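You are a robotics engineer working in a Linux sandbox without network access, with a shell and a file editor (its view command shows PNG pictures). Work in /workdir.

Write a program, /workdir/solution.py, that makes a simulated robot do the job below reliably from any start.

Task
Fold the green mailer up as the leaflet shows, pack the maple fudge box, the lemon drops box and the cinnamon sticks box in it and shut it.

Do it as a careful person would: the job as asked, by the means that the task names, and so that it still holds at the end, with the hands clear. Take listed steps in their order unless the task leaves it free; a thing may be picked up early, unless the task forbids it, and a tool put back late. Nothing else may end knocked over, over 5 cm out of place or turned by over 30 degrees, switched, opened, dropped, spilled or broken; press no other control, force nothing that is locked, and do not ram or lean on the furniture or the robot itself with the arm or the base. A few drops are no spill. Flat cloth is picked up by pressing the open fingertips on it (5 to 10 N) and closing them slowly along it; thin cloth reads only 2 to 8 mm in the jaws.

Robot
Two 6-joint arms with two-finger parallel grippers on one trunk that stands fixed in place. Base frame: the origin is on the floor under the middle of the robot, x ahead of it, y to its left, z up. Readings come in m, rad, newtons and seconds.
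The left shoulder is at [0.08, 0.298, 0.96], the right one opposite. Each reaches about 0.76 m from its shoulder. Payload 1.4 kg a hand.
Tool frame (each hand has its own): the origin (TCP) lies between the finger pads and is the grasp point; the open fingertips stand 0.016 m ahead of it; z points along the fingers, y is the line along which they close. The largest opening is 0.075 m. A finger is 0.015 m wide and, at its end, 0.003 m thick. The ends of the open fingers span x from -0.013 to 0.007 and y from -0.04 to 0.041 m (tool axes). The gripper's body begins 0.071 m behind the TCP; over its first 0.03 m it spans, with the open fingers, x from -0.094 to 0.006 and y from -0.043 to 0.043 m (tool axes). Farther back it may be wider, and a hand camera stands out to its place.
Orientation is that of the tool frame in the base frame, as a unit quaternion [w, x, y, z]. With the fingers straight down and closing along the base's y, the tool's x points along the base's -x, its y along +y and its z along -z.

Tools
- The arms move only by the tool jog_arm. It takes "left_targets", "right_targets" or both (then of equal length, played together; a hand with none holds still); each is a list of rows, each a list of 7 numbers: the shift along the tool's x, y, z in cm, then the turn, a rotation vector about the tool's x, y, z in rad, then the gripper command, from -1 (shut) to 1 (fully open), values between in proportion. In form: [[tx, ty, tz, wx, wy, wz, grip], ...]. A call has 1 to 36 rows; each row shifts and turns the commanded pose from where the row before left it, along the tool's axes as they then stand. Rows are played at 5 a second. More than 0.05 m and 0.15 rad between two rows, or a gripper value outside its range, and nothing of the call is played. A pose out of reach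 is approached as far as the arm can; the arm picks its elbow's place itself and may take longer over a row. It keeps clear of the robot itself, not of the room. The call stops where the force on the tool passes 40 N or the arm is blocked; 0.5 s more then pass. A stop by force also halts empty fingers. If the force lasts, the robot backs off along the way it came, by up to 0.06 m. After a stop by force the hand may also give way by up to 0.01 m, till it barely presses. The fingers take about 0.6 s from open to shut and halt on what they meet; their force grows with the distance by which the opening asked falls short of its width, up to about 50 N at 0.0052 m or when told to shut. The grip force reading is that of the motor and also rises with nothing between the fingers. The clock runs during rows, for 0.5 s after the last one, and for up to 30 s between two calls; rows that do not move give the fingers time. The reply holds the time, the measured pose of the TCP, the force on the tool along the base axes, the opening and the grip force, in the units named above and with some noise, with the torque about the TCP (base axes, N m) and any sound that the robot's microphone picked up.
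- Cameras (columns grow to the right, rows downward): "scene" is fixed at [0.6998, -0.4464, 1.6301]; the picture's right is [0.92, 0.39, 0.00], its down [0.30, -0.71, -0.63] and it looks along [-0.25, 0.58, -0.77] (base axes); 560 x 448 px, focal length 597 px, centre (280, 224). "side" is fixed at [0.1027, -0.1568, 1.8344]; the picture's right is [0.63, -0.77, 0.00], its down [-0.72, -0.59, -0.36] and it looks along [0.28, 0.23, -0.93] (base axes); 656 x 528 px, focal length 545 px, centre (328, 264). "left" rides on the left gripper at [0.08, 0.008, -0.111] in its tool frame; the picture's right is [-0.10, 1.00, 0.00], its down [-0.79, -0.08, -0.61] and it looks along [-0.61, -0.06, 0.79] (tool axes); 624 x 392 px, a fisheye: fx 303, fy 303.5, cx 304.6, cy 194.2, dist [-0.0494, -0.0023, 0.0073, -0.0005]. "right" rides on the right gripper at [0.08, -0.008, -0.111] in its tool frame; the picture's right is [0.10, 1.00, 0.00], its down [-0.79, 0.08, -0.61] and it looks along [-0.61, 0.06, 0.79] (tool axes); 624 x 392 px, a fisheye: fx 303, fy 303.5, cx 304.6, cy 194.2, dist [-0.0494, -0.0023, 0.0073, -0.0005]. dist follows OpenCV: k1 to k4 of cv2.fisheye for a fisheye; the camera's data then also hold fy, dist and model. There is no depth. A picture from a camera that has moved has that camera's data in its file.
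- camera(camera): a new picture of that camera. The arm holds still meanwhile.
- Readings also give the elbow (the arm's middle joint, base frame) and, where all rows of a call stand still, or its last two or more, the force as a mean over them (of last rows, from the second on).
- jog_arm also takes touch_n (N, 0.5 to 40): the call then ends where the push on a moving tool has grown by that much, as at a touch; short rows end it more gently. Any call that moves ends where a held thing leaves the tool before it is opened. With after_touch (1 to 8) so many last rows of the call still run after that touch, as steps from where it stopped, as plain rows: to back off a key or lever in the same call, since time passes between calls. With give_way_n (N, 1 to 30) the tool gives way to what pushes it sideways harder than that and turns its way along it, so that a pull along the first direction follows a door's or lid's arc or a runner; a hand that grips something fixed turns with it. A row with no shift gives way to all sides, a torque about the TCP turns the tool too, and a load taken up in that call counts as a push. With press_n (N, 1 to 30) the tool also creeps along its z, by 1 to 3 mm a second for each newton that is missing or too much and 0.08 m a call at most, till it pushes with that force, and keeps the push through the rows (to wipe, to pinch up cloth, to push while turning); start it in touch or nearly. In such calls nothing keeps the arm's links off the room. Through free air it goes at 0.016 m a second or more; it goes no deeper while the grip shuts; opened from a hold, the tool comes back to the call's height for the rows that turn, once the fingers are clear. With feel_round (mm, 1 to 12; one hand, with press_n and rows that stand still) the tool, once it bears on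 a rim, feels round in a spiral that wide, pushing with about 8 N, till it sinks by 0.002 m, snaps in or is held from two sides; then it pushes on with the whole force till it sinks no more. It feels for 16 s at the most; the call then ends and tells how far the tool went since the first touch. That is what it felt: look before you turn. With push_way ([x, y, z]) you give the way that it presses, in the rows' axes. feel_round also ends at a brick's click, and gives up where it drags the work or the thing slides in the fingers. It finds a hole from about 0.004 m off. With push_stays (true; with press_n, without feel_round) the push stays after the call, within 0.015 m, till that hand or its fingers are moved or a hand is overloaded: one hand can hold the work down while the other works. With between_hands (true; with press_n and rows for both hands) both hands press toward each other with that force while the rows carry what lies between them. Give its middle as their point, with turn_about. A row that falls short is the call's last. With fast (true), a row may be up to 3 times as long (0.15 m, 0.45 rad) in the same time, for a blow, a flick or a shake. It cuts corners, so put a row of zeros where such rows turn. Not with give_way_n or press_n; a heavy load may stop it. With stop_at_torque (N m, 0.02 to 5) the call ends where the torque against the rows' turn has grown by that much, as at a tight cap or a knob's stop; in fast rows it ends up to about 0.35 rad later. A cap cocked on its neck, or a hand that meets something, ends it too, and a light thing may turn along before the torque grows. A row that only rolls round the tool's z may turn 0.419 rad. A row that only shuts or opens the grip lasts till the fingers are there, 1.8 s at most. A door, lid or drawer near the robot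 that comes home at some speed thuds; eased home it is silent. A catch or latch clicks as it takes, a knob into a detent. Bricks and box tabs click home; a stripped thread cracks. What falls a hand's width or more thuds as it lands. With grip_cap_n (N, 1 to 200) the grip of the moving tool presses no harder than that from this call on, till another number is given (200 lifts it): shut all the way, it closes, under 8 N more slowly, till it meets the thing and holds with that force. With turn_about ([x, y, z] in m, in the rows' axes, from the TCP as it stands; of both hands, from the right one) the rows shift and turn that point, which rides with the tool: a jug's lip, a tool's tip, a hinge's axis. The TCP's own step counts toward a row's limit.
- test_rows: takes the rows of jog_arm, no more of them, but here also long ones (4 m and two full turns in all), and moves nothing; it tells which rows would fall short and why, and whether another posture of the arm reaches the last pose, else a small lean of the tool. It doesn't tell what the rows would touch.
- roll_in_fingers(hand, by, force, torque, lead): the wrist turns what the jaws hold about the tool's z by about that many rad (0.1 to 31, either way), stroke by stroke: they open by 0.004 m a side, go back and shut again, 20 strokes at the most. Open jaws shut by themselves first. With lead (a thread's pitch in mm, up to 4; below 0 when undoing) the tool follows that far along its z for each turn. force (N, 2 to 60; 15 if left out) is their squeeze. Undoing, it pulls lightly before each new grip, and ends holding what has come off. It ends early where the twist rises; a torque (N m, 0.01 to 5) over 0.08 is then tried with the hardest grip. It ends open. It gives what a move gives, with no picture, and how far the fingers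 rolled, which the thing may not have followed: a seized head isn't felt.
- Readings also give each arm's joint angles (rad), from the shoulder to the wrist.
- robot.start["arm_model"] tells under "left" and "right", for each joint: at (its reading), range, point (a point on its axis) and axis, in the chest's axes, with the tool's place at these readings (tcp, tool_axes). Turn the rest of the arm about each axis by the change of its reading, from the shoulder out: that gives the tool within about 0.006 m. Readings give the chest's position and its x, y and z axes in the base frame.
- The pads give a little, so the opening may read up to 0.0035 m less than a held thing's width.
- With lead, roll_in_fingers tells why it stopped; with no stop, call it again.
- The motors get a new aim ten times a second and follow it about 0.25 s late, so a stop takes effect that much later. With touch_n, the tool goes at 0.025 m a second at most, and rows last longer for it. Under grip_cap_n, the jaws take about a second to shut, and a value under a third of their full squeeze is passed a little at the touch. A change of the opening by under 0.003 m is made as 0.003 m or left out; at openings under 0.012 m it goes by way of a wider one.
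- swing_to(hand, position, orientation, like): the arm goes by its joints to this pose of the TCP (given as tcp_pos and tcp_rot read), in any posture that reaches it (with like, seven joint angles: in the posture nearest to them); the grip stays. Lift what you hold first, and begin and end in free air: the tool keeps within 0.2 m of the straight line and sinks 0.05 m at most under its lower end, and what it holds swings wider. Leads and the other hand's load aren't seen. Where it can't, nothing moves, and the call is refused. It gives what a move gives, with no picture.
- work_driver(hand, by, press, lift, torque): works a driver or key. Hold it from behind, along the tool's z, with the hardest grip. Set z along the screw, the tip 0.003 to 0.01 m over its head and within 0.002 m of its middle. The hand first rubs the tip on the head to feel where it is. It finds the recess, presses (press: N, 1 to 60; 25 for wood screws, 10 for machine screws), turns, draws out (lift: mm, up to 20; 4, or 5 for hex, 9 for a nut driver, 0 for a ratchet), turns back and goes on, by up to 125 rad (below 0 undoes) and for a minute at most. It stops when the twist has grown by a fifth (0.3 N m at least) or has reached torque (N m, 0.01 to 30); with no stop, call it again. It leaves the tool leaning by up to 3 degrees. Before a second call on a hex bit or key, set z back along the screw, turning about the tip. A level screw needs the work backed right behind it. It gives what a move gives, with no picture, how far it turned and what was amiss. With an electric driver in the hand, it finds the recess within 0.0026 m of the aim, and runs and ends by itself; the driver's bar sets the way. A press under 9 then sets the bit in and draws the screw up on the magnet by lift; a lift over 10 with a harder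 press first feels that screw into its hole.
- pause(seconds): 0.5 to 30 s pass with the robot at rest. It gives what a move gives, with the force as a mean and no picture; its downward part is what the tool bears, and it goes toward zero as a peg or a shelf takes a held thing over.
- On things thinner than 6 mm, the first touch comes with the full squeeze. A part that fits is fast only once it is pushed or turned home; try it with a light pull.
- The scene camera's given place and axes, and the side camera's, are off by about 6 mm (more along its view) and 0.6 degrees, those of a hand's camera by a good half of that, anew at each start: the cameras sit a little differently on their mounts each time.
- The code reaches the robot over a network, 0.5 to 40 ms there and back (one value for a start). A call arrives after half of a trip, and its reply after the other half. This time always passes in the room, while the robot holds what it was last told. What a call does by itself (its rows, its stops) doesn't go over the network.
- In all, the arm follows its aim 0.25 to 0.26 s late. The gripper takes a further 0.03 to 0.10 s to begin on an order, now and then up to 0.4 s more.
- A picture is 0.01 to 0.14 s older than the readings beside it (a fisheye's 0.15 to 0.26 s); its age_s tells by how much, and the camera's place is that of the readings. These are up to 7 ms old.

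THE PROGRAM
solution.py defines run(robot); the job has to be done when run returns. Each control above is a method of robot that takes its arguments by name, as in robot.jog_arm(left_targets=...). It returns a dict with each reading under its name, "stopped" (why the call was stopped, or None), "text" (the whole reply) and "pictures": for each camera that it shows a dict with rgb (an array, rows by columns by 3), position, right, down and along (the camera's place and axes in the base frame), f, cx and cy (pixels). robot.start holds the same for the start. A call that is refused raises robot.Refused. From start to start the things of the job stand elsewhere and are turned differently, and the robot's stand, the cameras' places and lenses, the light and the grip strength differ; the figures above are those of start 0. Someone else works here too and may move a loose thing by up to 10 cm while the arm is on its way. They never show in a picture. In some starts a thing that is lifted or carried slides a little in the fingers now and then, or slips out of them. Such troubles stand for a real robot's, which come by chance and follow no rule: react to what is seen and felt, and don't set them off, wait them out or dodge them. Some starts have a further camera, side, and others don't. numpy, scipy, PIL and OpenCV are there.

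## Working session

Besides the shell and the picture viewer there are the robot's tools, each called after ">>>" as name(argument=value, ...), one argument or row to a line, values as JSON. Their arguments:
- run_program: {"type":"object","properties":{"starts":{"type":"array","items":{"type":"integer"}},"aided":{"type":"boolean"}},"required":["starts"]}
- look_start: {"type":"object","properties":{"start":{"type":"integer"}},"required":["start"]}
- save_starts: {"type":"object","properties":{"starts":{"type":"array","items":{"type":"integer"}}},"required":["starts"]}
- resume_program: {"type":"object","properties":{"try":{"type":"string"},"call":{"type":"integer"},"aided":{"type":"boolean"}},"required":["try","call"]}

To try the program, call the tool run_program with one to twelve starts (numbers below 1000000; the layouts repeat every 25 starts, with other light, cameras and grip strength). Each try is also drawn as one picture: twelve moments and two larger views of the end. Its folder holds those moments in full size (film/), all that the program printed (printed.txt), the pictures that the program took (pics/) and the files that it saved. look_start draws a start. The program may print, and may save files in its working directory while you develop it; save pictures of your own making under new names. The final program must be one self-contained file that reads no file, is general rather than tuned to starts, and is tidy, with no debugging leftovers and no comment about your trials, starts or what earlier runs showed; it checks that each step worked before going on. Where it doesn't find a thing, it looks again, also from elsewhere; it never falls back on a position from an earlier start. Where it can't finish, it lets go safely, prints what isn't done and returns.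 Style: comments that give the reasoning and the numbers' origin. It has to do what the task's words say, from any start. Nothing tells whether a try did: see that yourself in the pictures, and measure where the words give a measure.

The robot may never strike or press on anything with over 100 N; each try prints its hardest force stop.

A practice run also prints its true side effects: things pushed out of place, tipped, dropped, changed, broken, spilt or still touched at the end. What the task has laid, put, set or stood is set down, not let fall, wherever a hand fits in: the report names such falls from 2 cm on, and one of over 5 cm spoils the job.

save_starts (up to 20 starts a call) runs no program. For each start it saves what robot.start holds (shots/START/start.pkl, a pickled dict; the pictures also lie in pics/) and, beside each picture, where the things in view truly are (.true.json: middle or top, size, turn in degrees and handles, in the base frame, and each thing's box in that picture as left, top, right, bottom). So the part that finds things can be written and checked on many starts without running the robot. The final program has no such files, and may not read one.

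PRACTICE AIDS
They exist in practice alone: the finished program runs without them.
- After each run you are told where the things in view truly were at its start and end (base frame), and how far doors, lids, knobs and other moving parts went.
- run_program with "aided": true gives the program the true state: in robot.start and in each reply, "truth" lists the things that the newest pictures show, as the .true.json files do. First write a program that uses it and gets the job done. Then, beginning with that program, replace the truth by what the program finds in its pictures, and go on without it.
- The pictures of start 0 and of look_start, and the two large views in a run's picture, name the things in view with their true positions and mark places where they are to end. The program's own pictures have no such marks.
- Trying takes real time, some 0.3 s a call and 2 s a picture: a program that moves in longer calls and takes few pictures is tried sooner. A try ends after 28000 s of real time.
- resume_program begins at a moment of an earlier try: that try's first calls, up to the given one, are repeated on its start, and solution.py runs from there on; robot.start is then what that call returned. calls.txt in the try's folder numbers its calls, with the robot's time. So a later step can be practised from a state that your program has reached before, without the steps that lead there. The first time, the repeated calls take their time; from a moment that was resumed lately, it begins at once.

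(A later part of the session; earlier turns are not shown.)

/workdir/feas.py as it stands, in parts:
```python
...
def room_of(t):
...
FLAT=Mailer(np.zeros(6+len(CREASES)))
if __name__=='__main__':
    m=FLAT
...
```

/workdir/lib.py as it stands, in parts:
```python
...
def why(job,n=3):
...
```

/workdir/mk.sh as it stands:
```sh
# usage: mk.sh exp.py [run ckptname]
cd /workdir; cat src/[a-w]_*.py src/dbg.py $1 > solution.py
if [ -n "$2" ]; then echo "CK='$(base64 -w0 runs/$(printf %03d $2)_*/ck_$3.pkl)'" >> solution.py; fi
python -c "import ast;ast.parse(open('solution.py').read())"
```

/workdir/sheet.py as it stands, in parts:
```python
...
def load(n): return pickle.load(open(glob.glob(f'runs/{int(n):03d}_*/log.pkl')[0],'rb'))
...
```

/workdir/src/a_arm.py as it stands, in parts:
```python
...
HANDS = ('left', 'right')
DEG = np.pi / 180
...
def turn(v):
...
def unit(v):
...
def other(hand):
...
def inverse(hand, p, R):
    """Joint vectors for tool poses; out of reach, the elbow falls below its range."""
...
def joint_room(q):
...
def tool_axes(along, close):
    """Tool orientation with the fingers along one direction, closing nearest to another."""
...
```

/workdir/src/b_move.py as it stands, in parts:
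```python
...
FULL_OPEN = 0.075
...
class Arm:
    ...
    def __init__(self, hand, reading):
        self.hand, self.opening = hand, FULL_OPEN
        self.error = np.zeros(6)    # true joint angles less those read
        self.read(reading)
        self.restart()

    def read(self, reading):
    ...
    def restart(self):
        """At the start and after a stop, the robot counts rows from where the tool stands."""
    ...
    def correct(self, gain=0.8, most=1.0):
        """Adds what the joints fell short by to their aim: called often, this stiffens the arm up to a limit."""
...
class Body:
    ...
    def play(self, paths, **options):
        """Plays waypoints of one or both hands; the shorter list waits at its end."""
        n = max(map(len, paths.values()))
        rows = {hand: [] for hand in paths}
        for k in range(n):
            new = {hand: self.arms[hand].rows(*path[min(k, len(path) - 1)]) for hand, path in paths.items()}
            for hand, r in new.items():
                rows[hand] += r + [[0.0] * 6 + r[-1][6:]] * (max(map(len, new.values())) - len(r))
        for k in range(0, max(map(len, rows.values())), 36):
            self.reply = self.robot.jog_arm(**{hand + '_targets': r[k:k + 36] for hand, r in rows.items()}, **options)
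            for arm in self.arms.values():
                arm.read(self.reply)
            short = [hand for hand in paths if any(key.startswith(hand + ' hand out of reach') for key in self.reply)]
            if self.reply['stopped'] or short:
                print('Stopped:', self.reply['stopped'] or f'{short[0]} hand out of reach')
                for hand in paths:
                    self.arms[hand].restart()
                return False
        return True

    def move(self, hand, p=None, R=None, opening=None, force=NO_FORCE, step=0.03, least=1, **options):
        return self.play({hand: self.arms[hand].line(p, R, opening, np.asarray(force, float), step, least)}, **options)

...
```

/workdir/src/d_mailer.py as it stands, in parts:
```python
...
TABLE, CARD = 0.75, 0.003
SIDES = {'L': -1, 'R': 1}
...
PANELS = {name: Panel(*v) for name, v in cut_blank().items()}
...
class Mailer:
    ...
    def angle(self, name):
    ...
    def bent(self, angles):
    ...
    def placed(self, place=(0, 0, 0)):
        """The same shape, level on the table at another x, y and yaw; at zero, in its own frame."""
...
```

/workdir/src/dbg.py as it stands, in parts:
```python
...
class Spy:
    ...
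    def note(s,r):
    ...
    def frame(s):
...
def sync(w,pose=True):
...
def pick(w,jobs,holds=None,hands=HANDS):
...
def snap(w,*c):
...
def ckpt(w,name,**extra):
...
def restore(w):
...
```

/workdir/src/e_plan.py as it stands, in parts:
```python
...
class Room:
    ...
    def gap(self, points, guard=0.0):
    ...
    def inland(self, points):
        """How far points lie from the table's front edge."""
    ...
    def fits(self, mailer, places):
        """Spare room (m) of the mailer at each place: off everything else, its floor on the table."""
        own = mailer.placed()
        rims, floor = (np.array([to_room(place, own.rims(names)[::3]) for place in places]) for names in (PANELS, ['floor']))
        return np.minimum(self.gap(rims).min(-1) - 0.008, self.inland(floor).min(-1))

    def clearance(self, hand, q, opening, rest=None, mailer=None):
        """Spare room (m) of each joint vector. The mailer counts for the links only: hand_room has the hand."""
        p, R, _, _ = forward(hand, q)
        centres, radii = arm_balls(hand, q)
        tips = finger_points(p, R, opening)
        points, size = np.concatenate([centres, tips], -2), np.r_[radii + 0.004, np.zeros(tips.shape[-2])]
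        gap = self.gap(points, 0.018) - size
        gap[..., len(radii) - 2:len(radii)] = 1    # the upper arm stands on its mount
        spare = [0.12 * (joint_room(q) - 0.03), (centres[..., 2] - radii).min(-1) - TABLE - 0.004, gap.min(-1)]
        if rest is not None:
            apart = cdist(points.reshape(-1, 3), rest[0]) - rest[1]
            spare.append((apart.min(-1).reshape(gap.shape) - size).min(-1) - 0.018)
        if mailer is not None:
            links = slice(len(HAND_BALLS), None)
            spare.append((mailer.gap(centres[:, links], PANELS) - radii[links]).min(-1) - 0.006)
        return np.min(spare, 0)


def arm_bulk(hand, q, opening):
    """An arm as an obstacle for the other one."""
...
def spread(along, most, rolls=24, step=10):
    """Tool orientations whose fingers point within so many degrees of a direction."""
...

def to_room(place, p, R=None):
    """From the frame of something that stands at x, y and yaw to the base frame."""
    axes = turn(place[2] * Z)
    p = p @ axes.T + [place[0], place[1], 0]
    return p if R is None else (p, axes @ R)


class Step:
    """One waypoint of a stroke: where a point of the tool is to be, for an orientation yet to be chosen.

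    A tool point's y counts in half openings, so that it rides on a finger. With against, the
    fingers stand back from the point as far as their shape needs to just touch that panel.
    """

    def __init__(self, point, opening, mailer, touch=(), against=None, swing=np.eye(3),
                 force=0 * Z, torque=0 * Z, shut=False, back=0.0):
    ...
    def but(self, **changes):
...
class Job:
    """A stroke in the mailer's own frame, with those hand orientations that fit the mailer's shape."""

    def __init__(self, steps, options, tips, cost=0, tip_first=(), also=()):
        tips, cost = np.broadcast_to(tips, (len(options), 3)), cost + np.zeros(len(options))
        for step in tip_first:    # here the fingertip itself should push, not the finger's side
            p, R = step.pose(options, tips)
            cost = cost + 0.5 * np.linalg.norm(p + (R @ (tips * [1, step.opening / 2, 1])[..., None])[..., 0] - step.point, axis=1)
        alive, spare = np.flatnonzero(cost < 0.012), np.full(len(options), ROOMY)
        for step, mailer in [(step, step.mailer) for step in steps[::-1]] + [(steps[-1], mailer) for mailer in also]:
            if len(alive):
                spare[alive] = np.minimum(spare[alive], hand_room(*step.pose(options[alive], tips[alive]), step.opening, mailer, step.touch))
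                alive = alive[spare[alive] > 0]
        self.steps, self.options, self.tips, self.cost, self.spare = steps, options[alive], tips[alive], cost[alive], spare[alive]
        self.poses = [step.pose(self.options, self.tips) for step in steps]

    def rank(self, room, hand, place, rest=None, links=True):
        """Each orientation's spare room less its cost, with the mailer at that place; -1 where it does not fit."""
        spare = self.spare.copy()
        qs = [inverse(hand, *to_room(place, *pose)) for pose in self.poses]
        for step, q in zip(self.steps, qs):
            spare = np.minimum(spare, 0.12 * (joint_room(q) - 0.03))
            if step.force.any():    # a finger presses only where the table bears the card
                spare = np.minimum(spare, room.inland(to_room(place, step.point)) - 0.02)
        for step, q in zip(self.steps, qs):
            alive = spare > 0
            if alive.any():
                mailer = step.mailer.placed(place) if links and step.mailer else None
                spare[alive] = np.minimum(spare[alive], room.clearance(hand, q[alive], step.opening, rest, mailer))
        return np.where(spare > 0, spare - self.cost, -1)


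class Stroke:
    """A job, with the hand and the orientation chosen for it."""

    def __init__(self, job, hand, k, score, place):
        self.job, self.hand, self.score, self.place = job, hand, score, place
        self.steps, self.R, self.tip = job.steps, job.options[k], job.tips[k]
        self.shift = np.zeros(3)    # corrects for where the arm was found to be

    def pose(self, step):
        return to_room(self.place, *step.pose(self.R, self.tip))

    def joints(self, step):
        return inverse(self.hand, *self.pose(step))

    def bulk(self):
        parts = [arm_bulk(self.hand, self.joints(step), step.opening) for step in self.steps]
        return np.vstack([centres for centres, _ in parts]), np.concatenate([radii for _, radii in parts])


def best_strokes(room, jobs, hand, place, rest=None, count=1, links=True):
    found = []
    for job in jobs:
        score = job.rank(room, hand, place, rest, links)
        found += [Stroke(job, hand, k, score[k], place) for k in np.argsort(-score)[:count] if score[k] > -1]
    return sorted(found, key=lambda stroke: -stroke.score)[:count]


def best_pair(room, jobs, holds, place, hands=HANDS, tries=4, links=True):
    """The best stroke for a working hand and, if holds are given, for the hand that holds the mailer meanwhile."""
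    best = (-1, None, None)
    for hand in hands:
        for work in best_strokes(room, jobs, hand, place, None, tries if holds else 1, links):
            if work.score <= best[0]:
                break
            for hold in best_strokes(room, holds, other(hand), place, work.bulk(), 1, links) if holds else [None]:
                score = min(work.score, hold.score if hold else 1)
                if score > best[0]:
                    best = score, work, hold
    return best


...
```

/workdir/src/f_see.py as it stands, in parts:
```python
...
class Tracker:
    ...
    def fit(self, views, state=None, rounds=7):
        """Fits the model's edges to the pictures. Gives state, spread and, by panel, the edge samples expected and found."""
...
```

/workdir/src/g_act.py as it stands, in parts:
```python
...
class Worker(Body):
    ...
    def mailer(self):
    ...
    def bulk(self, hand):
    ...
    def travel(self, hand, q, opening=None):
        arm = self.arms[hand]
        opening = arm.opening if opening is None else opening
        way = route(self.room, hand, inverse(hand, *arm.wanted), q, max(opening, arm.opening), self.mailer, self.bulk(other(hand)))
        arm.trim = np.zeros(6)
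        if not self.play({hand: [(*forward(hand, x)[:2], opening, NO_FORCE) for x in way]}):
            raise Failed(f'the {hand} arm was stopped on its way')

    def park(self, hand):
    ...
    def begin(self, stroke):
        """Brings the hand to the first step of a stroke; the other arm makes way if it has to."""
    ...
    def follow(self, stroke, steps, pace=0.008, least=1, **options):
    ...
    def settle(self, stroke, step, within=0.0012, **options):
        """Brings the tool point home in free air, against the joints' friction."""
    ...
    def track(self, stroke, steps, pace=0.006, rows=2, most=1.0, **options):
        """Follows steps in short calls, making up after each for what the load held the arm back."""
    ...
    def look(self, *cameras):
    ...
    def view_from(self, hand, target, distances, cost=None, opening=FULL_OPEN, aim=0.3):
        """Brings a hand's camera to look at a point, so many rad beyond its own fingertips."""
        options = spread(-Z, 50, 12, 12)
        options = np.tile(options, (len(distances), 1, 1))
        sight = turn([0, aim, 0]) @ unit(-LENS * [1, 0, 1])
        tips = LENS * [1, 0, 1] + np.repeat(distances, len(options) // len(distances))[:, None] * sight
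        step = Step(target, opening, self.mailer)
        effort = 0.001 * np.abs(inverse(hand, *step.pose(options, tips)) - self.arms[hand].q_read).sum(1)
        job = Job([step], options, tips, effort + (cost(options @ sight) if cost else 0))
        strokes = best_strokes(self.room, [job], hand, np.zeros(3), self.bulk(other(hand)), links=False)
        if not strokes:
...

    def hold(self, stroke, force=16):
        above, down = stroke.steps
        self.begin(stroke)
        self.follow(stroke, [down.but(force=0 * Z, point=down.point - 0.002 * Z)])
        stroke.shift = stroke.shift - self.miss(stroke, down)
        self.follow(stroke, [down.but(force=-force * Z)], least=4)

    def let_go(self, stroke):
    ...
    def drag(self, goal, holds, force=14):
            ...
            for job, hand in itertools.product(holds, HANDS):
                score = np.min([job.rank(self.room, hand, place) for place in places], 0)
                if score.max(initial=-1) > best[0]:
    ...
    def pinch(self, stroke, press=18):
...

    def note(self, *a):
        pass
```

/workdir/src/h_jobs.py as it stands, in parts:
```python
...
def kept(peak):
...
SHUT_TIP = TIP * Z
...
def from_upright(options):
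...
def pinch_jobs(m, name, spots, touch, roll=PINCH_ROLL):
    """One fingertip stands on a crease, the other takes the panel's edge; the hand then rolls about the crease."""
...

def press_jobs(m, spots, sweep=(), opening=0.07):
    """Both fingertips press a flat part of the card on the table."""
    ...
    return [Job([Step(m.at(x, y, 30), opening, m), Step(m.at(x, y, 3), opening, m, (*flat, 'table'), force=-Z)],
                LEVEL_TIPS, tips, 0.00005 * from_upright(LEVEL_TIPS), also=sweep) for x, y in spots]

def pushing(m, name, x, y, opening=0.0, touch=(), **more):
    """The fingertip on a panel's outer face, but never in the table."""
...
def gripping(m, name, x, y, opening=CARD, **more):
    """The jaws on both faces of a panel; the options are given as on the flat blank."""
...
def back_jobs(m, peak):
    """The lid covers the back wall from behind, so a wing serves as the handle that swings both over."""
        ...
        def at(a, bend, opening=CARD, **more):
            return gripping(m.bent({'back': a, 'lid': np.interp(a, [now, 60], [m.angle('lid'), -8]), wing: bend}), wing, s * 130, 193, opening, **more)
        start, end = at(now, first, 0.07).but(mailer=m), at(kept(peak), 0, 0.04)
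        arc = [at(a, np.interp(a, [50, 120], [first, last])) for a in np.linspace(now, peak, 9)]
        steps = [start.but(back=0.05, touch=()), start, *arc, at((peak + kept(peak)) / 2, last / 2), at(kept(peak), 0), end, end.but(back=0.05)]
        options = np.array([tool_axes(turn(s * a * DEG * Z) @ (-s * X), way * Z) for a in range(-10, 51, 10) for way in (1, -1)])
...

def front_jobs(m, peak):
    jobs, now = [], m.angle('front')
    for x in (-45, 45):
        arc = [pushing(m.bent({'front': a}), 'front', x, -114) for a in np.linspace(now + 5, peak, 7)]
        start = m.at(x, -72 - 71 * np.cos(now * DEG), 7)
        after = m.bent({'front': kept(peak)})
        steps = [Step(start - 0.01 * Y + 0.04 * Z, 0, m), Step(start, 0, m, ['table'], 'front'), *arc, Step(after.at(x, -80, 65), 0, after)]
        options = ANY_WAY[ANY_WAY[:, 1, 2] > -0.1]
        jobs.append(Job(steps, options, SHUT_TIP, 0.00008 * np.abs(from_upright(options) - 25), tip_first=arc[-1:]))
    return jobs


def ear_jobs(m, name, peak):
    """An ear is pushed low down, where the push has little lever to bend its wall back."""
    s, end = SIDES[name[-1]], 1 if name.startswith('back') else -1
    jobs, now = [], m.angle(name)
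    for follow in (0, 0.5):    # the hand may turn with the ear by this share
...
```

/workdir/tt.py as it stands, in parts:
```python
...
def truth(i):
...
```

>>> resume_program(
  try="021_start4",
  call=46,
  aided=true,
)

```text
start 4: the program ran to its end; ended at 172 s after 64 calls; force stops 0; side effects: none; picture: runs/023_start4/film.png
truly, at the start (base frame, m): green mailer middle [0.417, -0.141, 0.751], turned -80.0 degrees; maple fudge box middle [0.342, -0.53, 0.774], turned -90.0 degrees; green mailer inside top [0.421, -0.141, 0.753], turned -80.0 degrees; lemon drops box middle [0.43, -0.53, 0.774], turned -90.0 degrees; cinnamon sticks box middle [0.518, -0.53, 0.774], turned -90.0 degrees; green mailer left front ear middle [0.308, -0.043, 0.751], turned to -0.0 degrees (shut 90.0, open 0.0); green mailer right front ear middle [0.347, -0.27, 0.751], turned to -0.0 degrees (shut 90.0, open 0.0); green mailer left wall top middle [0.388, 0.024, 0.751], turned to 0.0 degrees (shut 90.0, open 0.0); green mailer left outer wall middle [0.395, -0.014, 0.751], turned to -0.0 degrees (shut 90.0, open 0.0); green mailer left inner wall middle [0.382, 0.062, 0.751], turned to 0.0 degrees (shut 90.0, open 0.0); green mailer front wall middle [0.327, -0.157, 0.751], turned to 0.0 degrees (shut 90.0, open 0.0); green mailer right outer wall middle [0.439, -0.268, 0.751], turned to -0.0 degrees (shut 90.0, open 0.0); green mailer right wall top middle [0.446, -0.307, 0.751], turned to 0.0 degrees (shut 90.0, open 0.0); green mailer right inner wall middle [0.452, -0.344, 0.751], turned to 0.0 degrees (shut 90.0, open 0.0); green mailer left back ear middle [0.487, -0.012, 0.751], turned to 0.0 degrees (shut 90.0, open 0.0); green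 mailer back wall middle [0.508, -0.126, 0.751], turned to -0.0 degrees (shut 90.0, open 0.0)
truly, at the end (base frame, m): green mailer middle [0.319, -0.17, 0.751], turned -80.0 degrees; maple fudge box middle [0.342, -0.53, 0.774], turned -90.0 degrees; green mailer inside top [0.323, -0.169, 0.753], turned -80.0 degrees; lemon drops box middle [0.43, -0.53, 0.774], turned -90.0 degrees; cinnamon sticks box middle [0.518, -0.53, 0.774], turned -90.0 degrees; green mailer left lid wing middle [0.413, -0.043, 0.861], turned to -1.5 degrees (shut 90.0, open 0.0); green mailer right inner wall middle [0.356, -0.373, 0.752], turned to 0.1 degrees (shut 90.0, open 0.0); green mailer right wall top middle [0.349, -0.335, 0.752], turned to -0.1 degrees (shut 90.0, open 0.0); green mailer right outer wall middle [0.342, -0.297, 0.752], turned to 0.0 degrees (shut 90.0, open 0.0); green mailer right back ear middle [0.413, -0.27, 0.78], turned to 3.8 degrees (shut 90.0, open 0.0); green mailer left back ear middle [0.373, -0.043, 0.78], turned to 0.2 degrees (shut 90.0, open 0.0); green mailer right lid wing middle [0.458, -0.254, 0.859], turned to -16.9 degrees (shut 90.0, open 0.0); green mailer right front ear middle [0.251, -0.299, 0.752], turned to 0.7 degrees (shut 90.0, open 0.0); green mailer lid middle [0.432, -0.15, 0.862], turned to 16.4 degrees (shut 90.0, open 0.0); green mailer tuck flap middle [0.459, -0.145, 0.944], turned to -0.0 degrees (shut 90.0, open 0.0); green mailer left wall top middle [0.289, -0.005, 0.752], turned to -0.1 degrees (shut 90.0, open 0.0)
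truly, parts that move: green mailer left front ear turns from 90 (shut) to 0 (open) degrees: -0 at the start, -0 to -0 on the way, 0 at the end; green mailer right front ear turns from 90 (shut) to 0 (open) degrees: -0 at the start, -0 to 0.7 on the way, 0.7 at the end; green mailer left wall top turns from 90 (shut) to 0 (open) degrees: 0 at the start, -0.1 to 0 on the way, -0.1 at the end; green mailer left outer wall turns from 90 (shut) to 0 (open) degrees: -0 at the start, -0 to 0.5 on the way, 0.2 at the end; green mailer left inner wall turns from 90 (shut) to 0 (open) degrees: 0 at the start, 0 to 0 on the way, 0 at the end; green mailer front wall turns from 90 (shut) to 0 (open) degrees: 0 at the start, 0 to 0.2 on the way, 0.2 at the end; green mailer right outer wall turns from 90 (shut) to 0 (open) degrees: -0 at the start, -1.6 to 0.5 on the way, 0 at the end; green mailer right wall top turns from 90 (shut) to 0 (open) degrees: 0 at the start, -1 to 0.9 on the way, -0.1 at the end
 0] trim [ -8   6  29 -27  -8  11] back=18 beR=4 moved [0 1 0] 
57 at: off [0.5 -2.5 -2.4] rot [0 0 -1] w 70.1 F [1 1 -1] trim [-11   1  29 -27  -8  11] back=18 beR=4 moved [0 1 0] 
58 grip: off [0.3 -3.6 -1.9] rot [-1 0 0] w 2.1 F [3 6 0] trim [ -9  -4  29 -27  -1  15] back=16 wingL=20 beR=4 moved [0 1 0] 
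61 s0: off [0.8 -2.2 -2.8] rot [0 0 0] w 2.1 F [5 7 -3] trim [ -4 -17  25 -13   9   0] back=28 lid=4 wingL=20 beR=4 moved [0 0 0] 
64 s1: off [0.4 -0.5 -2.3] rot [0 0 0] w 2.1 F [3 6 -3] trim [ -1 -21  26 -15   5   2] back=38 lid=6 wingL=19 beR=4 TILT2 moved [-2 -3 1] 
67 s2: off [-2 0.8 -2.5] rot [0 0 0] w 2.1 F [5 6 -4] trim [ -4 -19  21 -23  -7   2] back=48 lid=9 wingL=12 beR=4 TILT2 moved [-2 -7 2] 
70 s3: off [-2.1 1.7 -0.9] rot [0 0 1] w 2.1 F [3 6 -3] trim [-12 -16  16 -33 -15   4] back=62 lid=10 wingL=6 beR=4 moved [-2 -8 2] 
73 s4: off [-1.7 1.7 0.3] rot [0 0 0] w 2.1 F [1 5 -4] trim [-20 -10  11 -29 -19   1] back~77 lid=10 beR=4 moved [-2 -8 2] 
76 s5: off [-0.8 2.1 5.5] rot [0 -1 0] w 2.1 F [-3 4 0] trim [-33   3  13 -27  -3  -4] back~92 lid=10 wingL=-8 beR=4 moved [-2 -7 2] 
79 s6: off [0.4 5.9 8.9] rot [2 -1 1] w 2.1 F [-7 2 6] trim [-38  28   9   2   0 -15] back~99 lid=20 wingL=-11 beR=4 wingR=-12 moved [-2 -6 2] 
83 s7: off [0.7 17.8 14.9] rot [4 -3 2] w 2.1 F [-9 5 11] trim [-38  31  25 129 -39  46] back~96 lid=42 wingL=-8 beR=4 wingR=-32 moved [-1 -7 2] 
84 s7: off [0.7 18.8 15.9] rot [5 -3 3] w 2.2 F [-8 5 11] trim [-38  31  28 170 -58  61] back~97 lid=41 wingL=-8 beR=4 wingR=-32 moved [-1 -7 2] 
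Stopped: stopped in row 1 (left hand): the arm was blocked; the commanded pose is now the measured one
85 s7: off [0.7 20.5 18.8] rot [5 -3 3] w 2.1 F [-2 1 1] trim [0 0 0 0 0 0] back~97 lid=41 wingL=-8 beR=4 wingR=-32 moved [-1 -7 2] 
88 s7: off [0.7 15.9 18.4] rot [4 -3 3] w 2.1 F [-6 4 5] trim [-25  12  -1 106 -47  11] back~100 lid=36 wingL=-8 beR=4 wingR=-34 moved [-1 -7 2] 
95 b: off [3.6 -4.9 1.3] rot [0 -1 -2] w 2.1 F [1 -1 6] trim [  2  31  36 153  -3  52] back~101 lid=3 wingL=-8 beR=4 wingR=-17 moved [4 -9 1] 
101 b: off [-5.5 -4.5 -14.2] rot [-3 2 1] w 2.1 F [-3 -3 4] trim [-7 14 28 73 -8 26] back=55 lid=16 wingL=-2 beR=4 wingR~-17 moved [2 -22 5] 
102 b: off [-3.1 -17.3 -20.2] rot [-6 3 -1] w 40.0 F [0 0 -1] trim [ 0  2 20 29 -2 13] back=55 lid=16 beR=4 wingR~-17 moved [2 -22 5] 
107 b: off [0.3 -0.1 -0.9] rot [0 0 0] w 40.0 F [3 4 -4] trim [  9 -15   6 -33  -4  19] back~55 lid=16 beR=4 wingR=-17 moved [2 -22 5] 
CKPT back call 110
```

```bash
cd /workdir; head -3 runs/023_start4/printed.txt | cut -c1-250; python - <<'EOF'
s=open('/workdir/src/e_plan.py').read()
s=s.replace("""tip_first=(), also=()):""","""tip_first=()):""")
s=s.replace("""        for step, mailer in [(step, step.mailer) for step in steps[::-1]] + [(steps[-1], mailer) for mailer in also]:
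""","""        for step in steps[::-1]:
""").replace("step.opening, mailer, step.touch))\n                alive","step.opening, step.mailer, step.touch))\n                alive")
s=s.replace("""    def rank(self, room""","""    def swept(self):
        \"\"\"Points 0.02 m apart on the way of the card's moving edges.\"\"\"
        rims = np.array([step.mailer.rims() for step in self.steps])
        rims = rims[:, np.linalg.norm(rims - rims[0], axis=2).max(0) > 0.01]
        points = np.linspace(rims[:-1], rims[1:], 4).reshape(-1, 3)
        return points[np.unique(np.round(points / 0.02), axis=0, return_index=True)[1]]

    def rank(self, room""")
s=s.replace("""        parts = [arm_bulk(self.hand, self.joints(step), step.opening) for step in self.steps]
""","""        \"\"\"What the other arm has to keep clear of meanwhile.\"\"\"
        card = to_room(self.place, self.job.swept())
        parts = [arm_bulk(self.hand, self.joints(step), step.opening) for step in self.steps] + [(card, np.zeros(len(card)))]
""")
open('/workdir/src/e_plan.py','w').write(s)
s=open('/workdir/src/h_jobs.py').read()
s=s.replace("def press_jobs(m, spots, sweep=(), opening=0.07):","def press_jobs(m, spots, opening=0.07):").replace(", also=sweep)",")")
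s=s.replace("[m.angle('lid'), -8]","[m.angle('lid'), -20]")
s=s.replace("""start, end = at(now, first, 0.07).but(mailer=m), at(kept(peak), 0, 0.04)""","""start, end = at(now, first, 0.07).but(mailer=m), gripping(m.bent({'back': kept(peak)}), wing, s * 130, 193, 0.07)""")
s=s.replace("""at(kept(peak), 0), end,""","""end.but(opening=CARD, shut=True), end,""")
open('/workdir/src/h_jobs.py','w').write(s)
EOF
cat > src/e13.py <<'EOF'
def main(w):
    restore(w); m=w.mailer.placed()
    S,H=pick(w,back_jobs(m,140),press_jobs(m,[(-200,0),(200,0),(-140,0),(140,0),(-115,-90),(115,-90)]))
    w.park(H.hand); w.park(S.hand); w.hold(H); w.begin(S); w.look(S.hand); S.place=w.mailer.place
    w.settle(S,S.steps[1]); w.note('at',S,S.steps[1]); free=w.arms[S.hand].trim
    w.follow(S,S.steps[2:3],least=5); w.note('grip',S,S.steps[2])
    for i,s in enumerate(S.steps[3:-4]):
        w.track(S,[s]); w.note(f's{i}',S,s)
    for k in range(2): w.track(S,[s]); w.note(f's{i}',S,s)
    w.robot.pause(seconds=3); w.arms[S.hand].trim=free
    for s in S.steps[-4:]: w.follow(S,[s],least=3); w.note('b',S,s)
    snap(w,'scene','side'); sync(w); w.let_go(H); ckpt(w,'back')
EOF
sh mk.sh src/e13.py 21 pinched
```

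```text
pick 11.5 [12, 14, 12, 14] ('left', array([0.98, -0.17, 0]), array([-0.17, -0.98, 0]), array([-127, 181])) ('right', array([-0.17, 0.04, -0.98]), array([-0.95, 0.25, 0.17]), array([200, 0]))
54 at: off [-1.2 6 9] rot [1 0 0] w 70.1 F [-3 -8 2] trim [0 0 0 0 0 0] back=18 beR=4 moved [0 1 0] 
55 at: off [-0.8 4.7 1.1] rot [0 0 1] w 70.1 F [-1 0 2] trim [ -5   8  20 -27  -2  14] back=18 beR=4 moved [0 1 0] 
```

>>> resume_program(
  try="021_start4",
  call=46,
  aided=true,
)

```text
start 4: the program ran to its end; ended at 164 s after 47 calls; force stops 0; side effects: none; picture: runs/024_start4/film.png
truly, at the start (base frame, m): green mailer middle [0.417, -0.141, 0.751], turned -80.0 degrees; maple fudge box middle [0.342, -0.53, 0.774], turned -90.0 degrees; green mailer inside top [0.421, -0.141, 0.753], turned -80.0 degrees; lemon drops box middle [0.43, -0.53, 0.774], turned -90.0 degrees; cinnamon sticks box middle [0.518, -0.53, 0.774], turned -90.0 degrees; green mailer left front ear middle [0.308, -0.043, 0.751], turned to -0.0 degrees (shut 90.0, open 0.0); green mailer right front ear middle [0.347, -0.27, 0.751], turned to -0.0 degrees (shut 90.0, open 0.0); green mailer left wall top middle [0.388, 0.024, 0.751], turned to 0.0 degrees (shut 90.0, open 0.0); green mailer left outer wall middle [0.395, -0.014, 0.751], turned to -0.0 degrees (shut 90.0, open 0.0); green mailer left inner wall middle [0.382, 0.062, 0.751], turned to 0.0 degrees (shut 90.0, open 0.0); green mailer front wall middle [0.327, -0.157, 0.751], turned to 0.0 degrees (shut 90.0, open 0.0); green mailer right outer wall middle [0.439, -0.268, 0.751], turned to -0.0 degrees (shut 90.0, open 0.0); green mailer right wall top middle [0.446, -0.307, 0.751],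 turned to 0.0 degrees (shut 90.0, open 0.0); green mailer right inner wall middle [0.452, -0.344, 0.751], turned to 0.0 degrees (shut 90.0, open 0.0); green mailer left back ear middle [0.487, -0.012, 0.751], turned to 0.0 degrees (shut 90.0, open 0.0); green mailer back wall middle [0.508, -0.126, 0.751], turned to -0.0 degrees (shut 90.0, open 0.0)
truly, at the end (base frame, m): green mailer middle [0.334, -0.168, 0.751], turned -83.0 degrees; maple fudge box middle [0.342, -0.53, 0.774], turned -90.0 degrees; green mailer inside top [0.338, -0.167, 0.753], turned -83.0 degrees; lemon drops box middle [0.43, -0.53, 0.774], turned -90.0 degrees; cinnamon sticks box middle [0.518, -0.53, 0.774], turned -90.0 degrees; green mailer right front ear middle [0.258, -0.293, 0.752], turned to 0.0 degrees (shut 90.0, open 0.0); green mailer left lid wing middle [0.418, -0.048, 0.87], turned to -1.3 degrees (shut 90.0, open 0.0); green mailer right outer wall middle [0.35, -0.296, 0.752], turned to 0.4 degrees (shut 90.0, open 0.0); green mailer front wall middle [0.243, -0.179, 0.752], turned to 0.0 degrees (shut 90.0, open 0.0); green mailer left back ear middle [0.387, -0.045, 0.784], turned to -0.0 degrees (shut 90.0, open 0.0); green mailer right wall top middle [0.355, -0.334, 0.752], turned to 0.2 degrees (shut 90.0, open 0.0); green mailer right inner wall middle [0.36, -0.372, 0.752], turned to 0.1 degrees (shut 90.0, open 0.0); green mailer left wall top middle [0.314, -0.001, 0.752], turned to 0.0 degrees (shut 90.0, open 0.0); green mailer left inner wall middle [0.309, 0.037, 0.752], turned to -0.0 degrees (shut 90.0, open 0.0); green mailer left outer wall middle [0.318, -0.04, 0.752], turned to 0.1 degrees (shut 90.0, open 0.0); green mailer right back ear middle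 [0.415, -0.274, 0.784], turned to 2.2 degrees (shut 90.0, open 0.0)
truly, parts that move: green mailer left front ear turns from 90 (shut) to 0 (open) degrees: -0 at the start, -0 to -0 on the way, 0 at the end; green mailer right front ear turns from 90 (shut) to 0 (open) degrees: -0 at the start, -0.1 to 3.4 on the way, 0 at the end; green mailer left wall top turns from 90 (shut) to 0 (open) degrees: 0 at the start, 0 to 0 on the way, 0 at the end; green mailer left outer wall turns from 90 (shut) to 0 (open) degrees: -0 at the start, -0 to 0.1 on the way, 0.1 at the end; green mailer left inner wall turns from 90 (shut) to 0 (open) degrees: 0 at the start, 0 to 0 on the way, -0 at the end; green mailer front wall turns from 90 (shut) to 0 (open) degrees: 0 at the start, 0 to 1.4 on the way, 0 at the end; green mailer right outer wall turns from 90 (shut) to 0 (open) degrees: -0 at the start, -0 to 3.7 on the way, 0.4 at the end; green mailer right wall top turns from 90 (shut) to 0 (open) degrees: 0 at the start, 0 to 0.3 on the way, 0.2 at the end
pick -1.4 [12, 14, 12, 14] ('left', array([0.98, -0.17, 0]), array([-0.17, -0.98, 0]), array([-127, 181])) ('right', array([-0.62, 0.17, -0.77]), array([-0.74, 0.2, 0.64]), array([115, -90]))
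58 at: off [1.4 2.9 1.5] rot [1 0 0] w 70.1 F [-1 -2 -1] trim [ -9  -4  36 -25   1  13] back=18 beR=4 moved [1 0 0] 
59 grip: off [-0.1 0.8 -1.4] rot [0 0 0] w 2.1 F [3 8 0] trim [ -9  -4  36 -25   1  13] back=16 lid=2 wingL=21 beR=4 moved [0 -1 1] 
62 s0: off [1.2 0.7 0] rot [1 0 0] w 2.1 F [4 7 -3] trim [ -8 -13  35   1  -6 -11] back=24 lid=4 wingL=19 beR=4 TILT2 moved [-1 -2 1] 
65 s1: off [-1.7 2.3 -0.8] rot [0 0 0] w 2.1 F [2 8 -2] trim [-13 -12  34   7 -10  -3] back=30 lid=5 wingL=17 feR=3 beR=4 outerR=4 TILT4 moved [-2 -6 2] 
68 s2: off [-3.5 5.8 -0.2] rot [1 1 1] w 2.1 F [0 8 -2] trim [-26  -7  37  -3 -44  18] back=38 lid=6 wingL=11 feR=3 beR=3 outerR=3 TILT3 moved [-3 -9 3] 
71 s3: off [-4 5.3 0.3] rot [1 0 1] w 2.1 F [-3 7 -1] trim [-38   2  27  10 -64  31] back=55 lid=7 wingL=4 beR~3 outerR=2 TILT2 moved [-3 -10 4] 
74 s4: off [-3.7 4.6 4] rot [1 -1 0] w 2.1 F [-4 7 0] trim [-38  10  29  23 -55  31] back=71 lid=6 wingL=-3 beR~3 moved [-2 -9 4] 
77 s5: off [-1.6 3.3 10.2] rot [1 -1 -1] w 2.1 F [-5 5 6] trim [-38  36  33  33 -27  24] back~87 lid=5 wingL=-9 beR=3 moved [-2 -8 3] 
80 s6: off [3.8 -3.6 12.6] rot [2 -2 -2] w 2.1 F [-6 0 11] trim [-35  50  36  69  28  12] back~109 wingL=-14 beR~3 moved [1 -5 2] 
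83 s7: off [5.4 -8.4 3.9] rot [2 -2 -3] w 2.1 F [-5 -3 12] trim [-14  40  25 127  95  40] back~134 lid=-9 wingL=-12 beR~3 moved [5 0 0] 
84 s7: off [6 -4.4 7.4] rot [2 -2 -2] w 2.2 F [-3 -3 3] trim [ -8  40  25 147 110  55] back~133 lid=-9 wingL=-12 beR~3 moved [5 0 -1] 
85 s7: off [5.7 -2.8 8] rot [2 -2 -2] w 2.2 F [-1 -3 4] trim [ -2  43  28 160 119  61] back~132 lid=-9 wingL=-11 beR~3 moved [5 0 -1] 
87 b: off [2.1 2.4 10.4] rot [4 -2 0] w 2.1 F [-1 -4 3] trim [ -9  -4  36 -25   1  13] back~95 wingL=-8 beR=2 moved [1 -5 2] 
88 b: off [2.1 -7.8 8.2] rot [1 -1 -2] w 2.1 F [-1 -5 3] trim [ -9  -4  36 -25   1  13] back=79 lid=4 wingL=-3 beR~2 moved [1 -6 2] 
Stopped: left hand out of reach
89 b: off [1.9 -7.3 8.1] rot [0 -1 -1] w 69.8 F [0 -1 1] trim [0 0 0 0 0 0] back=71 beR~2 moved [1 -6 2] 
90 b: off [-6.5 8.9 -20.5] rot [0 0 0] w 69.8 F [2 3 -4] trim [0 0 0 0 0 0] back~71 beR=2 moved [1 -6 2] 
Stopped: right hand out of reach
CKPT back call 93
```

```bash
cd /workdir; cat > t1.py <<'EOF'
from feas import *
for l in load(24):
    for k in l['r']:
        if 'reach' in k and l['call']=='jog_arm': print(l['n'],k,l['r'][k],l['r']['stopped'],l['r']['left_joint angles'],l['r']['right_joint angles'],l['r']['right_tcp_pos'])
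for l in load(24):
    if l['n'] in (88,89,90): print(l['r']['left_tcp_pos'],l['r']['left_joint angles'])
EOF
python t1.py
```

```text
89 left hand out of reach, approached as far as the arm can row 1 (row 1: the arm can't take that pose from this posture; short by 0.0 m and 0.07 rad) None [0.473, 0.534, 0.0, 2.196, -0.874, 0.517, -0.154] [-0.686, 0.571, 0.0, 2.525, 0.379, 1.018, 0.913] [0.2451, -0.3004, 0.7626]
93 right hand out of reach, approached as far as the arm can row 3 (row 3: the arm would meet the robot's body; short by 0.003 m and 0.017 rad) None [0.319, 0.525, 0.0, 2.243, -0.754, 0.394, -0.316] [-0.688, 0.569, 0.0, 2.527, 0.443, 1.002, 0.934] [0.2393, -0.2925, 0.7707]
[0.3971, -0.0303, 0.8983] [0.471, 0.536, 0.0, 2.196, -0.871, 0.518, -0.161]
[0.3968, -0.031, 0.8992] [0.473, 0.534, 0.0, 2.196, -0.874, 0.517, -0.154]
[0.4085, 0.0285, 0.8791] [0.319, 0.531, 0.0, 2.243, -0.763, 0.394, -0.309]
```

```bash
cd /workdir
python - <<'EOF'
s=open('/workdir/src/e_plan.py').read()
a=s.index('def to_room'); b=s.index('class Step')
s=s[:a]+'''def axes_of(place):
    c, s = np.cos(place[..., 2, None]), np.sin(place[..., 2, None])
    return np.stack([c * X + s * Y, c * Y - s * X, Z + 0 * c], -1)


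def to_room(place, p, R=None):
    """From the frame of something that stands at x, y and yaw to the base frame."""
    place = np.asarray(place, float)
    axes = axes_of(place)
    p = (axes @ p[..., None])[..., 0] + place * [1, 1, 0]
    return p if R is None else (p, axes @ R)


'''+s[b:]
a=s.index('    def rank(self'); b=s.index('class Stroke')
s=s[:a]+'''    def rank(self, room, hand, places, rest=None):
        """For each place of the mailer and each orientation: the spare room less the cost, or -1 where it does not fit."""
        shape = places.shape[:-1] + self.spare.shape
        at, k = (index.ravel() for index in np.indices((places.size // 3, len(self.spare))))
        places, spare, score = places.reshape(-1, 3)[at], self.spare[k], np.full(len(k), -1.0)
        alive = np.arange(len(k))
        for thorough, (step, (p, R)) in itertools.product((False, True), list(zip(self.steps, self.poses))):
            if len(alive):
                q = inverse(hand, *to_room(places[alive], p[k[alive]], R[k[alive]]))
                left = room.clearance(hand, q, step.opening, rest, step.mailer, places[alive]) if thorough else 0.12 * (joint_room(q) - 0.03)
                if step.force.any():    # a finger presses only where the table bears the card
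                    left = np.minimum(left, room.inland(to_room(places[alive], step.point)) - 0.02)
                spare[alive] = np.minimum(spare[alive], left)
                alive = alive[spare[alive] > 0]
        score[alive] = spare[alive] - self.cost[k[alive]]
        return score.reshape(shape)


'''+s[b:]
s=s.replace("rest=None, mailer=None):","rest=None, mailer=None, place=np.zeros(3)):")
s=s.replace("""            spare.append((mailer.gap(centres[:, links], PANELS)""","""            local = (centres[:, links] - (place * [1, 1, 0])[..., None, :]) @ axes_of(place)
            spare.append((mailer.gap(local, PANELS)""")
s=s.replace("count=1, links=True):","count=1):").replace("job.rank(room, hand, place, rest, links)","job.rank(room, hand, place, rest)")
s=s.replace("tries=4, links=True):","tries=4):").replace("else 1, links):","else 1):").replace("work.bulk(), 1, links)","work.bulk())")
s=s.replace("""        rims, floor = (np.array([to_room(place, own.rims(names)[::3]) for place in places]) for names in (PANELS, ['floor']))
""","""        rims, floor = (to_room(places[:, None], own.rims(names)[::3]) for names in (PANELS, ['floor']))
""")
open('/workdir/src/e_plan.py','w').write(s)
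s=open('/workdir/src/g_act.py').read()
s=s.replace(", self.bulk(other(hand)), links=False)",", self.bulk(other(hand)))")
s=s.replace("np.min([job.rank(self.room, hand, place) for place in places], 0)","job.rank(self.room, hand, places).min(0)")
open('/workdir/src/g_act.py','w').write(s)
s=open('/workdir/src/h_jobs.py').read()
a=s.index('def front_jobs'); b=s.index('def ear_jobs')
s=s[:a]+'''def wall_jobs(m, wall, side, peak):
    """A raised ear is the handle of its wall: the jaws turn both about the wall's crease, and the table holds the floor."""
    jobs, now, s, end = [], m.angle(wall), SIDES[side], 1 if wall == 'back' else -1
    ear = f'{wall} ear {side}'
    for first, last in ((35, -20), (45, -30), (55, -40)):
        def at(a, bend, opening=CARD):
            return gripping(m.bent({wall: a, ear: bend}), ear, s * 127, end * 98, opening)
        start, done = at(now, first, 0.04).but(mailer=m, touch=(ear, 'table')), at(kept(peak), 0, 0.05)
        arc = [at(a, np.interp(a, [30, 140], [first, last])) for a in np.linspace(now, peak, 9)]
        steps = [start.but(back=0.04), start, *arc, at((peak + kept(peak)) / 2, last / 2), at(kept(peak), 0), done, done.but(back=0.05)]
        options = np.array([tool_axes(turn(s * end * a * DEG * Z) @ (-s * X), way * Z) for a in range(20, 66, 5) for way in (1, -1)])
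        jobs.append(Job(steps, options, 0 * Z, 0.00005 * (first - 35)))
    return jobs


'''+s[b:]
open('/workdir/src/h_jobs.py','w').write(s)
EOF
cat >> feas.py <<'EOF'
def grid(i,m=FLAT):
    t=truth(i); r=room_of(t); c=t['green mailer']; p0=np.array([*c['centre'][:2],c['yaw']*DEG])
    P=np.array([p0+[x,y,a*DEG] for x in np.arange(-.18,.19,.03) for y in np.arange(-.18,.19,.03) for a in range(-75,76,15)])
    return r,p0,P[(r.fits(m,P)>0)|(np.abs(P-p0).sum(1)<1e-6)]
def cost(P,p0): return np.hypot(*(P-p0)[:,:2].T)+0.15*np.abs((P-p0)[:,2])
def sc(r,jobs,P,hands=HANDS): return np.max([j.rank(r,h,P).max(1,initial=-1) for j in jobs for h in hands],0)
EOF
python - <<'EOF'
s=open('/workdir/feas.py').read()
a=s.index("if __name__"); b=s.index('def grid')
open('/workdir/feas.py','w').write(s[:a]+s[b:])
EOF
cat > t1.py <<'EOF'
from feas import *
m=FLAT
J={}
for wall,pk in(('back',140),('front',150)):
  for sd in 'LR':
    e=f'{wall} ear {sd}'; mm=m.bent({e:20,'back':78*(wall=='front')})
    J[e]=wall_jobs(mm,wall,sd,pk); print(e,[(len(j.options),round(j.spare.max(initial=-1)*1000)) for j in J[e]])
    if sd=='R': why(J[e][1],2)
EOF
time python t1.py
```

```text
back ear L [(1, 5), (1, 5), (1, 5)]
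back ear R [(1, 5), (1, 5), (1, 5)]
best per step [23 12 14 14 14 14 9 5 5 12 14 9 5 5 35]
 z [-0.71 -0.71 0] x [-0.71 0.71 0] [22 12 14 14 14 14 9 5 5 9 14 8 5 5 35]
    {'back ear R': 0, 'wing R ball17': 7} table 11 25
 z [-0.77 -0.64 0] x [-0.64 0.77 0] [22 12 13 14 14 14 8 3 -1 12 14 9 2 -1 31]
    {} table -1 15
front ear L [(0, -1000), (1, 2), (1, 2)]
front ear R [(0, -1000), (1, 2), (1, 2)]
best per step [23 12 14 14 14 14 14 14 14 14 14 14 14 23 39]
 z [-0.87 0.5 0] x [0.5 0.87 0] [22 10 9 13 13 13 13 2 13 13 6 13 2 2 27]
    {'front ear R': 0} table 29 6
 z [-0.82 0.57 0] x [0.57 0.82 0] [22 3 2 14 14 14 14 14 14 14 -1 14 14 14 39]
    {'front ear R': 0, 'wing R ball7': 1, 'wing R': 4} table 24 55
real	0m1.217s
user	0m1.184s
sys	0m0.100s
```

```bash
cd /workdir; python - <<'EOF'
s=open('/workdir/src/h_jobs.py').read()
s=s.replace("ear, s * 127, end * 98, opening)","ear, s * 131, end * 102, opening)").replace("np.interp(a, [30, 140], [first, last])","np.interp(a, [40, 125], [first, last])")
open('/workdir/src/h_jobs.py','w').write(s)
EOF
cat > t1.py <<'EOF'
from feas import *
m=FLAT
J={}
for wall,pk in(('back',138),('front',148)):
  for sd in 'LR':
    e=f'{wall} ear {sd}'; mm=m.bent({e:20})
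    J[wall[0]+sd]=wall_jobs(mm,wall,sd,pk); print(e,[(len(j.options),round(j.spare.max(initial=-1)*1000)) for j in J[wall[0]+sd]])
    s=SIDES[sd]; en=1 if wall=='back' else -1
    J['p'+wall[0]+sd]=pinch_jobs(m,e,[(s*85,en*90)],(e,wall,'table'))
for sd,s in SIDES.items():
    J['pw'+sd]=pinch_jobs(m,'wing '+sd,[(s*79,193)],('wing '+sd,'lid','table'))
    J['pi'+sd]=pinch_jobs(m,'inner '+sd,[(s*170,0),(s*170,-40),(s*170,40)],('inner '+sd,'top '+sd,'outer '+sd,'table'))
J['pF']=pinch_jobs(m,'front',[(-45,-56.6),(45,-56.6)],('front','floor','table'))
J['pB']=pinch_jobs(m,'back',[(-108,55),(108,55)],('back ear L','back ear R','wing L','wing R','outer L','outer R','table','back'))
J['wing']=back_jobs(m.bent({'back':18}),140)
print(' '*22,' '.join(f'{k:>5}' for k in J))
for i in range(25):
    r,p0,P=grid(i); c=cost(P,p0); S={k:sc(r,j,P) for k,j in J.items()}
    print(f'{i:2} {p0[0]:.2f} {p0[1]:5.2f} {p0[2]/DEG:4.0f} {len(P):4}',' '.join(f'{(c[S[k]>0.002].min()*100 if (S[k]>0.002).any() else -1):5.0f}' for k in J))
EOF
time python t1.py
```

```text
back ear L [(3, 10), (3, 10), (3, 10)]
back ear R [(3, 10), (3, 10), (3, 10)]
front ear L [(3, 12), (6, 12), (7, 12)]
front ear R [(3, 12), (6, 12), (7, 12)]
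                          bL   pbL    bR   pbR    fL   pfL    fR   pfR   pwL   piL   pwR   piR    pF    pB  wing
 0 0.33  0.27  -36  386    -1     0    -1     0    24    15    21     0     0    10     0     0     0     0    15
 1 0.33  0.19  -35  383    -1     0    -1     0    32    16    29     0     6     7     0     0     0     0    12
 2 0.24  0.21  -25  348    -1    15    -1     0    33    20    27     7     0    16     0     0     0     0    16
 3 0.32  0.23  -44  319    -1     0    -1     0    26    19    31     0     0    12     0     0     0     0    12
 4 0.42 -0.14  -80  351    -1     3    -1     0    26     0    -1     0    15     0     9     0    10     0     0
 5 0.31  0.15  -65  296    -1     0    -1     0    31    23    -1    12     6     0     0     0     0     0     7
 6 0.35  0.23  -42  395    -1     0    -1     0    24    12    29     0     6     0     0     0     0     0    11
 7 0.39  0.27  -49  331    -1     0    -1     0    20     0    29     0     6     0     6     0     0     0    15
 8 0.40  0.19  -44  311    -1     6    -1     0    23     7    -1     0     9     0     6     3     0     0    15
 9 0.32  0.04  -82  376    -1     7    -1     3    12    12    18     8    11     0     8     0     8     0     4
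10 0.30  0.21  -48  412    -1     0    -1     0    27    16    31     7     0     7     0     0     0     0     8
11 0.43 -0.18  -81  280    -1     0    -1     0    -1     0    17     0    12     0    12     0    13     0     0
12 0.34  0.25  -46  379    -1     0    -1     0    22    15    29     0     3     0     0     0     0     0    12
13 0.28  0.19  -17  389    -1    12    28     0    41    15    29     0     8    19     0     0     0     0    19
14 0.32  0.23  -78  373    -1     0    -1     0    18    11    37     7     3     0     0     0     0     0     3
15 0.32  0.21   -7  340    -1     4    25     0    23     8    -1     0     4    18     0     0     0     0    23
16 0.32  0.30  -65  390    -1     0    -1     0    12    15    29     9     4     0     0     0     0     0     8
17 0.34  0.25  -68  378    -1     0    -1     0    16     7    31     0     0     0     0     0     0     0     7
18 0.29  0.15  -52  374    -1     0    -1     0    33    23    -1     7     3     7     0     0     0     0     8
19 0.28  0.17  -41  316    -1     0    -1     0    35    20    33    11     0    11     0     0     0     0    12
20 0.32  0.16  -16  356    -1    11    25     0    29    11    -1     0     0    20     0     0     0     0    20
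21 0.31  0.28  -40  407    -1     0    -1     0    19    19    19     0     0    11     0     0     0     0    12
22 0.34  0.20  -20  388    -1     0    25     0    20    12    25     0     4    14     0     0     0     0    19
23 0.39  0.17  -69  230    -1     6    -1     0    31     0    -1     0     9     0     9     0     4     0    10
24 0.35  0.20  -64  301    -1     0    -1     0    25     8    37     0     7     0     7     0     0     0     8
real	3m19.422s
user	3m11.534s
sys	0m7.568s
```

```bash
cd /workdir
python - <<'EOF'
s=open('/workdir/src/h_jobs.py').read()
a=s.index('def wall_jobs'); b=s.index('def ear_jobs')
open('/workdir/old/wall_jobs.py','w').write(s[a:b])
s=s[:a]+'''def front_jobs(m, peak):
    jobs, now = [], m.angle('front')
    options = spread(unit([0, 0.45, -1]), 45, 8, 15)
    options = options[options[:, 1, 2] > 0.15]
    for x in (-55, 55):
        arc = [pushing(m.bent({'front': a}), 'front', x, -112) for a in np.linspace(now + 5, peak, 8)]
        start = m.at(x, -66 - 71 * np.cos(now * DEG), 6)
        after = m.bent({'front': kept(peak)})
        ease = pushing(m.bent({'front': kept(peak) - 10}), 'front', x, -112)
        steps = [Step(start - 0.02 * Y + 0.04 * Z, 0, m), Step(start, 0, m, ['table', 'front'], 'front'), *arc, arc[-3], ease,
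                 ease.but(mailer=after, against=None, touch=(), point=ease.point - 0.035 * Y + 0.04 * Z)]
        jobs.append(Job(steps, options, SHUT_TIP, 0.0001 * np.maximum(35 - from_upright(options), 0), tip_first=arc[-1:]))
    return jobs


'''+s[b:]
open('/workdir/src/h_jobs.py','w').write(s)
s=open('/workdir/src/b_move.py').read()
s=s.replace("""            short = [hand for hand in paths if any(key.startswith(hand + ' hand out of reach') for key in self.reply)]
            if self.reply['stopped'] or short:
                print('Stopped:', self.reply['stopped'] or f'{short[0]} hand out of reach')
""","""            for hand in paths:
                self.arms[hand].lost |= any(key.startswith(hand + ' hand out of reach') for key in self.reply)
                for key in self.reply:
                    if key.startswith(hand + ' hand out of reach'): print(key[:10], key[50:])
            if self.reply['stopped']:
                print('Stopped:', self.reply['stopped'])
""")
s=s.replace("""        self.hand, self.opening = hand, FULL_OPEN
""","""        self.hand, self.opening = hand, FULL_OPEN
        self.lost = False    # a row fell short, so the robot's commanded pose may not be the one sent
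""")
s=s.replace("""    def move(self""","""    def recover(self, hand):
        \"\"\"Makes the commanded pose a known one again, by swinging to where the tool is.\"\"\"
        arm = self.arms[hand]
        try:
            self.reply = self.robot.swing_to(hand=hand, position=self.reply[hand + '_tcp_pos'], orientation=self.reply[hand + '_tcp_rot'],
                                             like=self.reply[hand + '_joint angles'])
        except self.robot.Refused as e:
            print('refused', e)
            return
        arm.restart()
        arm.read(self.reply)
        arm.lost = False

    def move(self""")
open('/workdir/src/b_move.py','w').write(s)
s=open('/workdir/src/g_act.py').read()
s=s.replace("""        opening = arm.opening if opening is None else opening
        way =""","""        opening = arm.opening if opening is None else opening
        if arm.lost:
            self.recover(hand)
        way =""")
s=s.replace("""    def note(self""","""    def take(self, stroke):
        \"\"\"Goes to a stroke's start, has a last look from there and aims anew.\"\"\"
        self.begin(stroke)
        self.look(stroke.hand)
        stroke.place = self.mailer.place

    def swing_back(self, stroke):
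        _, start, grip, *arc, ease, rest, opened, away = stroke.steps
        arm = self.arms[stroke.hand]
        self.take(stroke)
        self.settle(stroke, start, 0.002)
        free = arm.trim
        self.follow(stroke, [grip], least=5)
        self.note('grip', stroke, grip)
        self.track(stroke, arc + 2 * arc[-1:])
        self.robot.pause(seconds=4)
        self.note('peak', stroke, arc[-1])
        arm.trim = free
        self.follow(stroke, [ease, rest])
        self.follow(stroke, [opened, away], least=4)
        self.note('away', stroke, away)

    def note(self""")
s=s.replace("""        self.begin(stroke)
        self.look(stroke.hand)
        stroke.place = self.mailer.place
        wide""","""        self.take(stroke)
        wide""")
open('/workdir/src/g_act.py','w').write(s)
EOF
cat > src/e14.py <<'EOF'
def main(w):
    restore(w); m=w.mailer.placed()
    w.arms['right'].lost=True
    S,_=pick(w,pinch_jobs(m,'front',[(-45,-56.6),(45,-56.6)],('front','floor','table')))
    w.pinch(S); sync(w); ckpt(w,'pinched'); m=w.mailer.placed()
    S,H=pick(w,front_jobs(m,150),press_jobs(m,[(-200,0),(200,0),(-140,0),(140,0),(60,30),(-60,30)]))
    w.park(H.hand); w.park(S.hand); w.hold(H); w.take(S); w.settle(S,S.steps[1],0.002); w.note('at',S,S.steps[1])
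    for i,s in enumerate(S.steps[2:-3]):
        w.track(S,[s]); w.note(f's{i}',S,s)
    w.robot.pause(seconds=4)
    for s in S.steps[-3:]: w.follow(S,[s]); w.note('b',S,s)
    sync(w); w.let_go(H); ckpt(w,'front'); snap(w,'scene','side')
EOF
sh mk.sh src/e14.py 21 pinched
```

```text
(no output)
```

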